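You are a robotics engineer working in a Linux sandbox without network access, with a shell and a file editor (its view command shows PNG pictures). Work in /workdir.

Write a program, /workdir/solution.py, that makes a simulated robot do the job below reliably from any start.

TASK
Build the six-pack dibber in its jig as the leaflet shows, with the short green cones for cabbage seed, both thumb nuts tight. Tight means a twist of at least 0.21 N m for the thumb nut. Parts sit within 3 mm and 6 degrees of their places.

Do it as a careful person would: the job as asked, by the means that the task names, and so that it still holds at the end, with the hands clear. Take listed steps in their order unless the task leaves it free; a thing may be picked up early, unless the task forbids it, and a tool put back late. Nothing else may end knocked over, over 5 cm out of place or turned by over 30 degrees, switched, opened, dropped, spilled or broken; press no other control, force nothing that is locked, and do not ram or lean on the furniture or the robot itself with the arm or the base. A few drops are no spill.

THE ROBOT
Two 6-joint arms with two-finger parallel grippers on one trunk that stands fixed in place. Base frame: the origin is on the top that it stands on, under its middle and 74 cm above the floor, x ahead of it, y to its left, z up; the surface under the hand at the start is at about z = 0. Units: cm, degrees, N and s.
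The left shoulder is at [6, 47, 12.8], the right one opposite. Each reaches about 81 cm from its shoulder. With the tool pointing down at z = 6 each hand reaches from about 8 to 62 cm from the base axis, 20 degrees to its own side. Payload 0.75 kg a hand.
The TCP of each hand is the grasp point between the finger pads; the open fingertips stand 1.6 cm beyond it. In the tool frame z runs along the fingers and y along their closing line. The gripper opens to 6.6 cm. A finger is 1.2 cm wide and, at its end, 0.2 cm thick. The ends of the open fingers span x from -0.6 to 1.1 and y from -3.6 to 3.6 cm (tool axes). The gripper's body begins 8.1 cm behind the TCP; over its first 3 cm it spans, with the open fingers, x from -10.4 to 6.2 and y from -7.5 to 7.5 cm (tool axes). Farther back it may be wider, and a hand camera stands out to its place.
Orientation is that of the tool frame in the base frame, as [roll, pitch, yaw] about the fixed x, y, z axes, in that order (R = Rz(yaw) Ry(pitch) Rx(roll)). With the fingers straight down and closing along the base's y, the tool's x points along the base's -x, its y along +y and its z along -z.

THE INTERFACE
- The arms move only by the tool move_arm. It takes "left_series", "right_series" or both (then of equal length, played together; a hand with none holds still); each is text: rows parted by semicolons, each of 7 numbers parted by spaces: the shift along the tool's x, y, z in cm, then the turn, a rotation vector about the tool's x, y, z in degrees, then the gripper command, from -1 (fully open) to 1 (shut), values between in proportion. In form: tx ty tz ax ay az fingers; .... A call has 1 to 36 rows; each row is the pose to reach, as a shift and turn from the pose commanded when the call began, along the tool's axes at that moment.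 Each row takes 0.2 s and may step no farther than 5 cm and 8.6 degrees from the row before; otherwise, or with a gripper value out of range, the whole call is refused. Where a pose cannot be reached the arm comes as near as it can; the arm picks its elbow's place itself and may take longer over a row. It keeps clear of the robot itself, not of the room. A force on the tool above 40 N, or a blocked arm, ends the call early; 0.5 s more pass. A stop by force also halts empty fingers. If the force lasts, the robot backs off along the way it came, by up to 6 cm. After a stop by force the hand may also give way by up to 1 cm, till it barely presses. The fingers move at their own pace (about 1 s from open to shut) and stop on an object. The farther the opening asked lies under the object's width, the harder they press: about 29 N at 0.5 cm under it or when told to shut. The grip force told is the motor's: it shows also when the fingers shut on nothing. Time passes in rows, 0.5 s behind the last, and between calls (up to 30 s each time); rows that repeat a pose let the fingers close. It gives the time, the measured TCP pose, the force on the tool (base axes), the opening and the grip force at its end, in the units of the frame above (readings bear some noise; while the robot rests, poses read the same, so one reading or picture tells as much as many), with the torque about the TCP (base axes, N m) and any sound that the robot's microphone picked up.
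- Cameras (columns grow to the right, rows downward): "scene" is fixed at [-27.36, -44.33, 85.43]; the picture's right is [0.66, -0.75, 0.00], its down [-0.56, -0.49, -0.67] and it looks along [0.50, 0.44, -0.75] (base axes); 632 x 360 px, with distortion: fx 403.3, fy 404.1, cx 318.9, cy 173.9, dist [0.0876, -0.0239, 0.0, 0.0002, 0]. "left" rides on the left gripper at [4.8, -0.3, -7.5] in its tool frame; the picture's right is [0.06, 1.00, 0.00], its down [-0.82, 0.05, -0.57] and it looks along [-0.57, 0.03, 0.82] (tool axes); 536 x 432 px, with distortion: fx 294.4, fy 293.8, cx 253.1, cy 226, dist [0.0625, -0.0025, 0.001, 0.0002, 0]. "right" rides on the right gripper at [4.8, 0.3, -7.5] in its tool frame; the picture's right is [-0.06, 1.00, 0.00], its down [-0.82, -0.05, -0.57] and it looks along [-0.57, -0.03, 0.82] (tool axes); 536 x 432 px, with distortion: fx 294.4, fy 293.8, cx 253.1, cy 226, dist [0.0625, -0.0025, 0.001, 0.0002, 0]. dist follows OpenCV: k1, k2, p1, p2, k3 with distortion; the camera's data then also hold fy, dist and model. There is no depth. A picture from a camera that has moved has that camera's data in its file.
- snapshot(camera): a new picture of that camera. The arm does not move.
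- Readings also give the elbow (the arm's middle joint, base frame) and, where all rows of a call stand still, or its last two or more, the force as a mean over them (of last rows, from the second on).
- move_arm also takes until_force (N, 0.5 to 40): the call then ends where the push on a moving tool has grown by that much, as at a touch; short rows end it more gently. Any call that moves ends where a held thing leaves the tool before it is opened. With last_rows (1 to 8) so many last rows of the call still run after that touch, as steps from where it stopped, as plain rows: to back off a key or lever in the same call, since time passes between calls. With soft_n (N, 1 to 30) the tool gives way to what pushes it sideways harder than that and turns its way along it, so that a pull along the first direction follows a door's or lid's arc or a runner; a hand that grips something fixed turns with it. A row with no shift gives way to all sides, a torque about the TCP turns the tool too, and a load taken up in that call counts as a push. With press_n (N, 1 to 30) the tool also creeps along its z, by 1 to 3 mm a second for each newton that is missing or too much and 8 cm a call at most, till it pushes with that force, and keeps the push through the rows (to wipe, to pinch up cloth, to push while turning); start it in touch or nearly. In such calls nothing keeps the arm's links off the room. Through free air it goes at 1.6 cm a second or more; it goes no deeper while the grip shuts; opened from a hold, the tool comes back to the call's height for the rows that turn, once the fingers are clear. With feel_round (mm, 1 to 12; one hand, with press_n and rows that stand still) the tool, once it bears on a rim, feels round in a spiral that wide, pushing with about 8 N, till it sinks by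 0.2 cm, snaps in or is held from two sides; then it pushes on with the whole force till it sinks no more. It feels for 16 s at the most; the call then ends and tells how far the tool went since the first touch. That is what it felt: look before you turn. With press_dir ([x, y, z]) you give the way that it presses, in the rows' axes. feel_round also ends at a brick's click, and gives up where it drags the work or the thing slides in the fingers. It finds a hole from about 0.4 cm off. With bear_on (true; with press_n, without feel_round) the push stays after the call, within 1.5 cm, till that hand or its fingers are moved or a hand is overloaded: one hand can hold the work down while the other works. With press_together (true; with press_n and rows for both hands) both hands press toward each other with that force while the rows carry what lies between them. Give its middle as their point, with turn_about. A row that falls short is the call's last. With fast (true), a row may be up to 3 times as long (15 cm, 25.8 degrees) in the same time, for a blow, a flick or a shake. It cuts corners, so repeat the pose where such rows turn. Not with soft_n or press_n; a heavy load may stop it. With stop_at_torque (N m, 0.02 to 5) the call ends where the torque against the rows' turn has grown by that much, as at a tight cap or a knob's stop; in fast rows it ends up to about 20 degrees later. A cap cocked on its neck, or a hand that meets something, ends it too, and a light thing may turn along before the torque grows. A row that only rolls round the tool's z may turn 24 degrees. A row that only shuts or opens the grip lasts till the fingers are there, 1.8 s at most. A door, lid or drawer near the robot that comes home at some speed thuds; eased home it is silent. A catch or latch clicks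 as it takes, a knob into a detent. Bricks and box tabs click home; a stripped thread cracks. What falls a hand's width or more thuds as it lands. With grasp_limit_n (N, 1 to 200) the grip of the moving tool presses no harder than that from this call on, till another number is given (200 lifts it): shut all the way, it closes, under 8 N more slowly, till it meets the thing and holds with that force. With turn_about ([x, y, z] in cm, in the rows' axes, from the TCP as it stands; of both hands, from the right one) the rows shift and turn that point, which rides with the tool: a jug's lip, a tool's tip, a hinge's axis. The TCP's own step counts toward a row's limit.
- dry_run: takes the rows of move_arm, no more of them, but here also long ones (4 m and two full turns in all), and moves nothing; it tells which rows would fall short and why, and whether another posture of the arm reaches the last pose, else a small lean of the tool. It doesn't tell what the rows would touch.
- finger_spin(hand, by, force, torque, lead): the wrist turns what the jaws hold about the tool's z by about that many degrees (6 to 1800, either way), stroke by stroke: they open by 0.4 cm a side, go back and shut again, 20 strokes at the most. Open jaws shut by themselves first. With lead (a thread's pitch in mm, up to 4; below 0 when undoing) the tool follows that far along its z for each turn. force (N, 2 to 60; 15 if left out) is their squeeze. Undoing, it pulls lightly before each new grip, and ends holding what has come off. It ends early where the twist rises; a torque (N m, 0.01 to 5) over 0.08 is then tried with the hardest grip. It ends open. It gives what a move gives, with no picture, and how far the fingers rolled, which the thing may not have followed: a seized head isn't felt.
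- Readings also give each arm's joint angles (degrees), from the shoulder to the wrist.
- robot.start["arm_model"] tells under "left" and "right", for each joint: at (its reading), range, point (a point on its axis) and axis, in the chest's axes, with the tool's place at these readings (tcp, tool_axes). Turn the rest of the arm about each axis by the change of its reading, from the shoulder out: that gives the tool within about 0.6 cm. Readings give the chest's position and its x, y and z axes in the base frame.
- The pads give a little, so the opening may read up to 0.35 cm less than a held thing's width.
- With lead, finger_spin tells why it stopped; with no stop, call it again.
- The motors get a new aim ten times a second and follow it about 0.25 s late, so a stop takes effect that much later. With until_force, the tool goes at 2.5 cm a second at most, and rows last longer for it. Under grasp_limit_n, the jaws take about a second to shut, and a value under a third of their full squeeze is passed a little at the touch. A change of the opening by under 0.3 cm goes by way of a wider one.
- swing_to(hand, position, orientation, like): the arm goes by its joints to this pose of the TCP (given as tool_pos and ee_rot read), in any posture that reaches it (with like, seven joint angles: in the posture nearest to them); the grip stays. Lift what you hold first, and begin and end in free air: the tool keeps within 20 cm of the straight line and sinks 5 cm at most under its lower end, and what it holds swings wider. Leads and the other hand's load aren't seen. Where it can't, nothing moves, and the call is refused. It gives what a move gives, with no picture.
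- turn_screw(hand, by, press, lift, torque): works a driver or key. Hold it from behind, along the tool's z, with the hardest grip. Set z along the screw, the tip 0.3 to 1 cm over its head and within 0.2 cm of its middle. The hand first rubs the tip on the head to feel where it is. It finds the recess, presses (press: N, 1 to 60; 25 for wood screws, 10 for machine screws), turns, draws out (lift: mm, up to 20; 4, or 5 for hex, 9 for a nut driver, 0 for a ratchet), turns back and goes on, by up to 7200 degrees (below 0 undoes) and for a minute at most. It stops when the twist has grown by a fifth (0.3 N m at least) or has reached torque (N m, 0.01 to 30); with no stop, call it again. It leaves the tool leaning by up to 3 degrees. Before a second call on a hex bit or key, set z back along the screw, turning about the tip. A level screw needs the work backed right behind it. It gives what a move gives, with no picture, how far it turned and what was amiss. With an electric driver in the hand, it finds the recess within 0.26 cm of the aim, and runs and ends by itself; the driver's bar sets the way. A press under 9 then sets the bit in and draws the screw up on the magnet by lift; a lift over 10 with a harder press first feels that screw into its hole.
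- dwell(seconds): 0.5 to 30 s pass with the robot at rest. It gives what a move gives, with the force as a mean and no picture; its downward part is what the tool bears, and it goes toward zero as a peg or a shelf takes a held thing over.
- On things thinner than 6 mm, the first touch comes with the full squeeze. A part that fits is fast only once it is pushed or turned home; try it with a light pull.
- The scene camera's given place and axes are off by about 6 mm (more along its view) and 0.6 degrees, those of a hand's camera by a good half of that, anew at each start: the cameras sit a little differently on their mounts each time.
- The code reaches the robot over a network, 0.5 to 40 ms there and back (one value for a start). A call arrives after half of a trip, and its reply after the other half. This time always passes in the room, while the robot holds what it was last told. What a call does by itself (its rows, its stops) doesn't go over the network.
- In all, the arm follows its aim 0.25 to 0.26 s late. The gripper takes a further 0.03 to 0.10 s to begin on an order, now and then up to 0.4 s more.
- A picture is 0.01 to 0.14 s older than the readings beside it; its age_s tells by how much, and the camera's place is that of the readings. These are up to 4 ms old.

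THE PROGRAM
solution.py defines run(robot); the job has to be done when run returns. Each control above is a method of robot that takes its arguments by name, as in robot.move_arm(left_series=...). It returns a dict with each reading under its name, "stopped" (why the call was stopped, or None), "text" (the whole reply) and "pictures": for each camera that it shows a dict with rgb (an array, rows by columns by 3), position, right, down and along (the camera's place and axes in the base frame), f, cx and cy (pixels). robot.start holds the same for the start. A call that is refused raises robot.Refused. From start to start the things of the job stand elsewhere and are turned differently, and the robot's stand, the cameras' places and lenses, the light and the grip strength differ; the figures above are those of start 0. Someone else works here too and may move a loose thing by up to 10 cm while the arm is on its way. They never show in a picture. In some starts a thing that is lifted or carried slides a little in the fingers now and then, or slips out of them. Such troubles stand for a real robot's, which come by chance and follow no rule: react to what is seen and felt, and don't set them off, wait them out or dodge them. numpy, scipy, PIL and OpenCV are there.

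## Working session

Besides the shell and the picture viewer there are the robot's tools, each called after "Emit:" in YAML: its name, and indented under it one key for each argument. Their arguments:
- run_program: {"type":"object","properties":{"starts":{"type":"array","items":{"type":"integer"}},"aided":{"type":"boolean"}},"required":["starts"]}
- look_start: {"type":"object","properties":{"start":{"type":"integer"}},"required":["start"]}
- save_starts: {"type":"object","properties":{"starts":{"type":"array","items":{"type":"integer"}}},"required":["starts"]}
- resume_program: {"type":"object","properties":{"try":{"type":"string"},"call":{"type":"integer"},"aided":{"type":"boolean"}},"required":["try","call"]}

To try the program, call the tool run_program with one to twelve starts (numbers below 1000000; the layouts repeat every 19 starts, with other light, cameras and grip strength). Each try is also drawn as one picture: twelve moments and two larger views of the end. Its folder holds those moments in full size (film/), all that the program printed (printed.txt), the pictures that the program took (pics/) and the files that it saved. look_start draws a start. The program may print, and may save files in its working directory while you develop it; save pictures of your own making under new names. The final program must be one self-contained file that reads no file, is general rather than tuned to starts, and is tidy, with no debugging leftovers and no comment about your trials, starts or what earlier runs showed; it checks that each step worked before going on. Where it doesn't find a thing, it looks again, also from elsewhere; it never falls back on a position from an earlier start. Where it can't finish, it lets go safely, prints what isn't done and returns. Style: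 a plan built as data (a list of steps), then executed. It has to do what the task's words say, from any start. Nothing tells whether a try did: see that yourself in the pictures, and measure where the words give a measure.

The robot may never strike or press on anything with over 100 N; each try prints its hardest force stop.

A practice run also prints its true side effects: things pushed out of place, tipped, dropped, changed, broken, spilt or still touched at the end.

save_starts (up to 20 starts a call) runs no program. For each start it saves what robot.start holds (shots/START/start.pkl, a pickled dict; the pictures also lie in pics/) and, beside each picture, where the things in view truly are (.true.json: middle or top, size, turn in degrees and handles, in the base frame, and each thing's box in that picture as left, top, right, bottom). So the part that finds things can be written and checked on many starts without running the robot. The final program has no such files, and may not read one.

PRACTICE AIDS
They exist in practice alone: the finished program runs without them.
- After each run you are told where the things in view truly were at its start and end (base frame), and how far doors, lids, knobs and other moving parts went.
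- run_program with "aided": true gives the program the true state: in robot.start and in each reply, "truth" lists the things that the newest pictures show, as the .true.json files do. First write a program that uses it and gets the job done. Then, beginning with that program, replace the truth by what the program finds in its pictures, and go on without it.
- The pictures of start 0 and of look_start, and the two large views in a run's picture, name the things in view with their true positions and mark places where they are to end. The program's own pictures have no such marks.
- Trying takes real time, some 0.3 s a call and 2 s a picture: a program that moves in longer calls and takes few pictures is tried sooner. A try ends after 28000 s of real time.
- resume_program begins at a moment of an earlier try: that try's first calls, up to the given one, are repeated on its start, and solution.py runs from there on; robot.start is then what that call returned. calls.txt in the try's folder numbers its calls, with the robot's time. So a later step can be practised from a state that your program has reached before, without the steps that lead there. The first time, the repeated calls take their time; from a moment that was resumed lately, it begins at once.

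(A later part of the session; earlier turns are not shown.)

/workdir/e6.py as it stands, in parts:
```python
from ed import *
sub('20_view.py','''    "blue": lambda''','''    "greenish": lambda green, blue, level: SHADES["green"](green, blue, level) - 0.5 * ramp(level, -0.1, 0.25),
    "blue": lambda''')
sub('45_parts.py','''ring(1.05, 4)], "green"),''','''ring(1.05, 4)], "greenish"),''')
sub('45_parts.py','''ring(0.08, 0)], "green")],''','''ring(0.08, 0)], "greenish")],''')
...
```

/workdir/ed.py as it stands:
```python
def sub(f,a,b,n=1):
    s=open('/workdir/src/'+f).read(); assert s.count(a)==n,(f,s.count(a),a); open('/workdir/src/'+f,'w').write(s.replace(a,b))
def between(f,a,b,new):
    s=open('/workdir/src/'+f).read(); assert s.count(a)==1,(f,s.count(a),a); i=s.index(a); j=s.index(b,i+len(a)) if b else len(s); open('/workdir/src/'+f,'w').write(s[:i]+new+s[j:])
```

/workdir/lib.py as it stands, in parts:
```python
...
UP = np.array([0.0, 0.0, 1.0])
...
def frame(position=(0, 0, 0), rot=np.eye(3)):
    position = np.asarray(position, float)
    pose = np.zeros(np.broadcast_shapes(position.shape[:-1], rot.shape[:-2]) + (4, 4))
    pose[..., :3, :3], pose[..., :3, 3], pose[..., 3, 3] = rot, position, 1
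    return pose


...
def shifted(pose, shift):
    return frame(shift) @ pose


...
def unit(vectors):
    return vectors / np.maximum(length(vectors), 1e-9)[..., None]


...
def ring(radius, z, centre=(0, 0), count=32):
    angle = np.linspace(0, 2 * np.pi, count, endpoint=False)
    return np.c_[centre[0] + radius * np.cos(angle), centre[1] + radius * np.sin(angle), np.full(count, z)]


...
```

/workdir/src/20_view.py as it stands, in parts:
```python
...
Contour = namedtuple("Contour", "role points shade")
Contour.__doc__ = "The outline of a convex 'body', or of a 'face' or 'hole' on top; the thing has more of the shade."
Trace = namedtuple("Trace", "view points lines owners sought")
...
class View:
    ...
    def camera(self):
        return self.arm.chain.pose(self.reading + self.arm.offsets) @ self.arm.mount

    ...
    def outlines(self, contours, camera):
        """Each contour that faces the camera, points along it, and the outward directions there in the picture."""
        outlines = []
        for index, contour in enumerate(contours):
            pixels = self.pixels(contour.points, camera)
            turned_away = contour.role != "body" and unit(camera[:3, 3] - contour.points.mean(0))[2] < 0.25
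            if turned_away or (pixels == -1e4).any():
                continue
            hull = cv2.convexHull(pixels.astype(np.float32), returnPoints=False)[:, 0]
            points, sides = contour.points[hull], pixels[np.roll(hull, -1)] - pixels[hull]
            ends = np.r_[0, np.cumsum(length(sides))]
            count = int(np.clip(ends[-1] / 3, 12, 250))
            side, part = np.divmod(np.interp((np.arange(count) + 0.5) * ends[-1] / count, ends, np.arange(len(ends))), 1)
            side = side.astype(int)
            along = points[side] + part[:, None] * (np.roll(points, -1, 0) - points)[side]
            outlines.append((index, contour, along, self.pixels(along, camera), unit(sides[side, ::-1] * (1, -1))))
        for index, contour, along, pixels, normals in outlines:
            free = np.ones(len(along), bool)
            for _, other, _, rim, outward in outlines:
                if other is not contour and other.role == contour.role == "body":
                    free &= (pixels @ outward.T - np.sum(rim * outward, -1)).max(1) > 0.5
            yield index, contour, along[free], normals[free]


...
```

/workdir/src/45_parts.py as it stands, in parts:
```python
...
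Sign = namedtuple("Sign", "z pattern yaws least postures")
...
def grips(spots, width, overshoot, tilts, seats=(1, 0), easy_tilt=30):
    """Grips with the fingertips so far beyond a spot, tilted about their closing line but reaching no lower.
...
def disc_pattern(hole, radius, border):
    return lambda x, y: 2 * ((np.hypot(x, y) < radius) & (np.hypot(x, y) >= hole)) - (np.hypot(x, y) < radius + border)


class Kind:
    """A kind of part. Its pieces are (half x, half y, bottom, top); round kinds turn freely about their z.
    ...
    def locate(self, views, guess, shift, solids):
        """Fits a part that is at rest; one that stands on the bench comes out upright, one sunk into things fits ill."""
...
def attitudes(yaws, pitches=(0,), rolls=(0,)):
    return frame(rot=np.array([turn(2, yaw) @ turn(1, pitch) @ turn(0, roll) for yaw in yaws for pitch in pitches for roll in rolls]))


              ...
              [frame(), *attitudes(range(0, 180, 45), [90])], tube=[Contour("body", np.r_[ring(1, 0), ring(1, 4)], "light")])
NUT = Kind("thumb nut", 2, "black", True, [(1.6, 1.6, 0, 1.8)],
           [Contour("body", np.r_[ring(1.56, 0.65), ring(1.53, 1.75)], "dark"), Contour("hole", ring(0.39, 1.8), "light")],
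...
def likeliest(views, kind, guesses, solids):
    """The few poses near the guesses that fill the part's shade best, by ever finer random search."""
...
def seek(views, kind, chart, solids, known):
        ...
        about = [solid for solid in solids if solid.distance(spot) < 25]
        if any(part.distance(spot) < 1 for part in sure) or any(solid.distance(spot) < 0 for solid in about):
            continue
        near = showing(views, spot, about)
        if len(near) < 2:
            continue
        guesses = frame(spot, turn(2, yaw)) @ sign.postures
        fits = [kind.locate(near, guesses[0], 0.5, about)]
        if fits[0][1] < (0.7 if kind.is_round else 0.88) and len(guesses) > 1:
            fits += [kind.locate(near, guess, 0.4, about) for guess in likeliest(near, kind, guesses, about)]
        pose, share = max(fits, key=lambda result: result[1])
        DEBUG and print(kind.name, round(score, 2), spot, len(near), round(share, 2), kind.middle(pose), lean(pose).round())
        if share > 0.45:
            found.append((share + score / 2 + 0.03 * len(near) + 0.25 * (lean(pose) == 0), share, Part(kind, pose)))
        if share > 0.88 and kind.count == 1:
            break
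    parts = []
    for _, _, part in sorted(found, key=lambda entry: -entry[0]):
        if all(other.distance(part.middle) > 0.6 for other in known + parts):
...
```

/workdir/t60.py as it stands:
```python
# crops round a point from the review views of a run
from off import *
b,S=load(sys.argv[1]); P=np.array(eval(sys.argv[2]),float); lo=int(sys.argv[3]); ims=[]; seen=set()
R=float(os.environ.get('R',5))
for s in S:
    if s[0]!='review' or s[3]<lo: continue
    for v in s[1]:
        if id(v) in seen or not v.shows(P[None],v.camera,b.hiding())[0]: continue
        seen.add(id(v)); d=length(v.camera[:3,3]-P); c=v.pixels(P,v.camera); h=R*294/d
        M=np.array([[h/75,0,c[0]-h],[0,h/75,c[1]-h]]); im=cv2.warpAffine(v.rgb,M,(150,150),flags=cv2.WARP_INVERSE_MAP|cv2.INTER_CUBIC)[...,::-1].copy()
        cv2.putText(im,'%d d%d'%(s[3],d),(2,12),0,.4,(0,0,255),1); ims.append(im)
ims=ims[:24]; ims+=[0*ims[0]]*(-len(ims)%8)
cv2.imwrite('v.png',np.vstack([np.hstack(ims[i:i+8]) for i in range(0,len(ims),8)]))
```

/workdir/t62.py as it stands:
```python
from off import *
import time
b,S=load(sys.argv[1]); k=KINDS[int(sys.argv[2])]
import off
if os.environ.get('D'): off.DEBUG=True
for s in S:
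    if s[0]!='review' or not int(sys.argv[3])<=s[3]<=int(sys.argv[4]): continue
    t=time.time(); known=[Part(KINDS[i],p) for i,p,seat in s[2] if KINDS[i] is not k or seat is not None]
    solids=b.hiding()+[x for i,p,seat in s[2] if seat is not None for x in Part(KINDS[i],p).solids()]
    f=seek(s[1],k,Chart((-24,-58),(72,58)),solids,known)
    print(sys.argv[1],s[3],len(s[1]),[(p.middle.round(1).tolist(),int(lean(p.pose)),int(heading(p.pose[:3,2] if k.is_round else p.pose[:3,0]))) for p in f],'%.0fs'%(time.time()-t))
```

```bash
cd /workdir; export R=3; python3 t60.py 028_start53 "(36.6,31.8,1.7)" 640; cp v.png v1.png; python3 t60.py 028_start45 "(49.1,-4.9,1.2)" 590; cp v.png v2.png; python3 t60.py 029_start65 "(43,-2.2,.9)" 620; python3 -c "
import cv2,numpy as np
a=np.vstack([cv2.imread(f)[:150] for f in ('v1.png','v2.png','v.png')]); cv2.imwrite('v.png',cv2.resize((255*(a/255)**.55).astype('uint8'),None,fx=1.3,fy=1.3,interpolation=cv2.INTER_CUBIC))"
```

```text
(no output)
```

View /workdir/v.png

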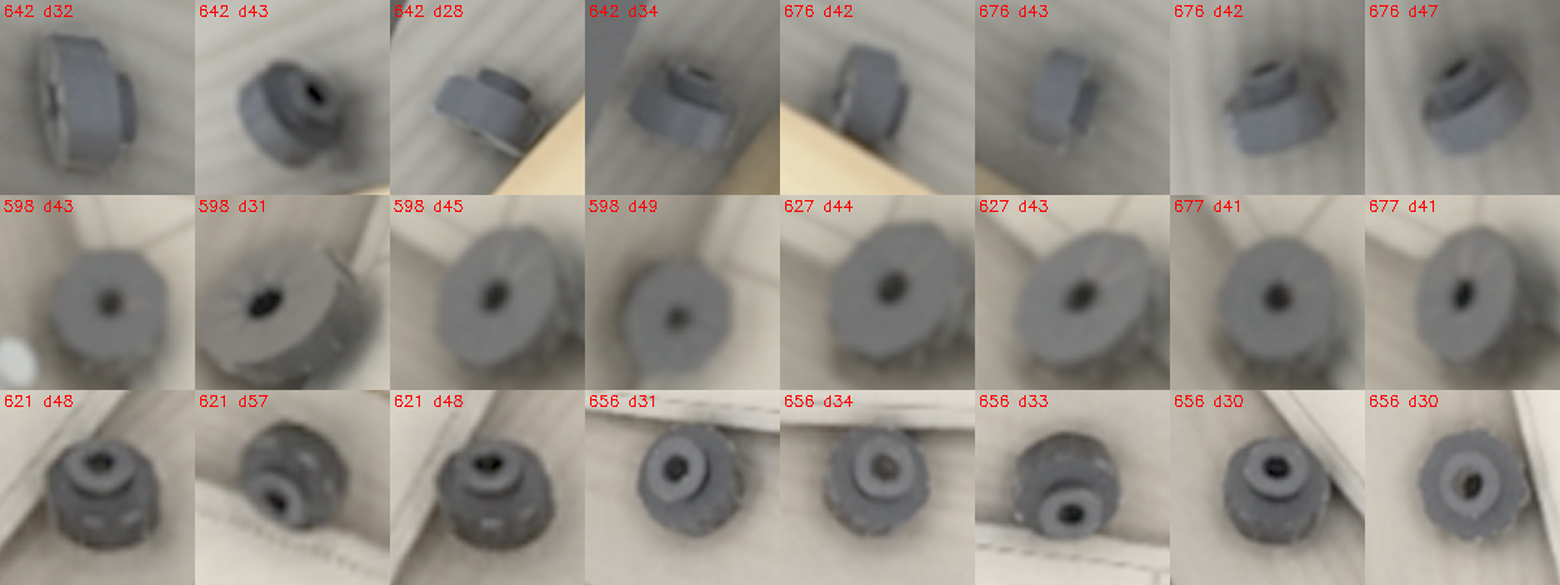

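```bash
cd /workdir; cp -r src src_029; cat > e7.py <<'E'
from ed import *
sub('20_view.py','''or of a 'face' or 'hole' on top; the thing''','''or of a 'face' or 'hole' at one end; the thing''')
sub('20_view.py','''            turned_away = contour.role != "body" and unit(camera[:3, 3] - contour.points.mean(0))[2] < 0.25
''','''            centre = contour.points.mean(0)
            turned_away = contour.role != "body" and unit(camera[:3, 3] - centre)[2] * np.sign(centre[2]) < 0.25
''')
between('45_parts.py','NUT = Kind(','KINDS =','''NUT = Kind("thumb nut", 2, "black", True, [(1.6, 1.6, 0.6, 1.8), (0.9, 0.9, 0, 0.6)],
           [Contour("body", np.r_[ring(1.56, 0.65), ring(1.53, 1.75)], "dark"), Contour("hole", ring(0.39, 1.8), "light"),
            Contour("body", np.r_[ring(0.9, 0), ring(0.9, 0.65)], "dark"), Contour("hole", ring(0.39, 0), "light")],
           [Sign(1.3, disc_pattern(0, 1.5, 1.2), [0], 0.3, np.r_[
               shifted(attitudes([0], (0, 180)), -0.4 * UP), attitudes(range(0, 360, 30), (35, 90))] @ frame(-0.9 * UP))],
           grips([(0, 0, 1.2)], 3.2, 0.55, (-45, -35, -27, -20, -13, 0, 13, 20, 27, 35, 45), (-20, 20), 10)
           + grips([(0, 0, 1.2)], 3.2, 0.55, (-60, 60), easy_tilt=30)
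           + grips([(0, 0, 0.6)], 3.2, 0.25, (-150, -135, -120, 120, 135, 150), easy_tilt=70),
           [frame(), *attitudes(range(0, 360, 45), [90])])
''')
sub('45_parts.py','''        if fits[0][1] < (0.7 if kind.is_round else 0.88) and len(guesses) > 1:
            fits += [kind.locate(near, guess, 0.4, about) for guess in likeliest(near, kind, guesses, about)]
''','''        if fits[0][1] < (0.7 if kind.is_round else 0.88):
            others = likeliest(near, kind, guesses, about) if len(guesses) > 30 else guesses[1:]
            fits += [kind.locate(near, guess, 0.4, about) for guess in others]
''')
E
python3 e7.py; for a in "028_start44 4 630 680" "028_start45 4 590 630" "028_start53 4 640 680" "029_start65 4 620 710" "028_start48 4 720 730"; do D=1 python3 t62.py $a | sed 's/  */ /g'; done
```

```text
thumb nut 0.51 [26.75 20.25 1.3 ] 4 0.6 [26.84 20.28 0.9 ] 167.0
thumb nut 0.38 [ 1.75 39. 1.3 ] 2 0.33 [ 1.89 38.37 1.19] 93.0
thumb nut 0.37 [11.5 53.25 1.3 ] 2 0.52 [10.54 52.96 1.83] 88.0
028_start44 637 5 [([26.8, 20.3, 0.9], 167, -78), ([10.5, 53.0, 1.8], 87, -94)] 2s
thumb nut 0.43 [28.5 20.5 1.3] 2 0.7 [28.48 20.72 0.86] 179.0
thumb nut 0.41 [ 8.5 37.5 1.3] 3 0.31 [ 8.32 37.51 1.07] 81.0
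thumb nut 0.32 [15. 42.75 1.3 ] 2 0.26 [15.13 43.22 1.1 ] 61.0
028_start44 678 5 [([28.5, 20.7, 0.9], 179, -31)] 2s
thumb nut 0.89 [ 46.5 -21.5 1.3] 4 0.81 [ 46.43 -21.51 0.78] 0.0
thumb nut 0.44 [49. -5.75 1.3 ] 4 0.85 [49.07 -5.49 1.07] 30.0
028_start45 598 5 [([46.4, -21.5, 0.8], 0, 0), ([49.1, -5.5, 1.1], 29, -171)] 2s
thumb nut 0.87 [ 46.5 -21.5 1.3] 3 0.79 [ 46.42 -21.48 0.84] 0.0
thumb nut 0.68 [49. -5.5 1.3] 2 0.77 [49.07 -5.24 1.25] 38.0
028_start45 627 5 [([46.4, -21.5, 0.8], 0, 0), ([49.1, -5.2, 1.2], 38, -148)] 1s
thumb nut 0.6 [36.5 32. 1.3] 4 0.72 [36.34 31.87 1.52] 91.0
thumb nut 0.47 [4.5 2.75 1.3 ] 2 0.48 [4.63 2.75 1.34] 88.0
thumb nut 0.33 [15. 42.5 1.3] 2 0.41 [14.97 42.89 0.89] 33.0
thumb nut 0.31 [13. 49.75 1.3 ] 2 0.42 [13.4 48.86 3.34] 42.0
028_start53 642 5 [([36.3, 31.9, 1.5], 91, 103), ([4.6, 2.8, 1.3], 88, 25)] 3s
thumb nut 0.86 [ 15.25 -31.25 1.3 ] 5 0.94 [ 15.11 -31.26 0.83] 0.0
thumb nut 0.61 [36.5 32.25 1.3 ] 8 0.82 [36.34 31.9 1.52] 90.0
thumb nut 0.51 [ 1.5 39. 1.3] 5 0.26 [ 0.95 38.57 1.09] 92.0
thumb nut 0.45 [ 0.25 -39.25 1.3 ] 5 0.31 [ -0.47 -39.03 1.18] 96.0
028_start53 676 21 [([15.1, -31.3, 0.8], 0, 0), ([36.3, 31.9, 1.5], 89, 105)] 5s
thumb nut 0.8 [42.5 -2. 1.3] 3 0.95 [42.88 -2.29 0.9 ] 179.0
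thumb nut 0.46 [ 1.5 -39.25 1.3 ] 2 0.4 [ 0.18 -39. 1.7 ] 91.0
thumb nut 0.35 [ 0.75 39.25 1.3 ] 2 0.3 [ 0.43 39.14 1.47] 31.0
thumb nut 0.35 [ 3.5 -37.5 1.3] 2 0.48 [ 2.57 -37.2 1.37] 74.0
029_start65 621 5 [([42.9, -2.3, 0.9], 179, -45), ([2.6, -37.2, 1.4], 74, -59)] 3s
thumb nut 0.85 [43.25 -2.25 1.3 ] 5 0.88 [43.3 -2.18 0.82] 179.0
029_start65 656 5 [([43.3, -2.2, 0.8], 178, 62)] 2s
thumb nut 0.83 [43.25 -2.25 1.3 ] 5 0.9 [43.32 -2.15 0.87] 179.0
029_start65 674 5 [([43.3, -2.2, 0.9], 178, 9)] 2s
thumb nut 0.8 [43.25 -2.25 1.3 ] 5 0.88 [43.19 -2.15 0.85] 179.0
029_start65 703 5 [([43.2, -2.2, 0.9], 179, 7)] 2s
thumb nut 0.44 [ 2. -39.25 1.3 ] 2 0.25 [ 1.77 -39.07 1.22] 32.0
thumb nut 0.4 [ 11. -54.75 1.3 ] 2 0.45 [ 11.11 -54.67 1.18] 42.0
028_start48 728 5 [([11.1, -54.7, 1.2], 42, -108)] 1s
```

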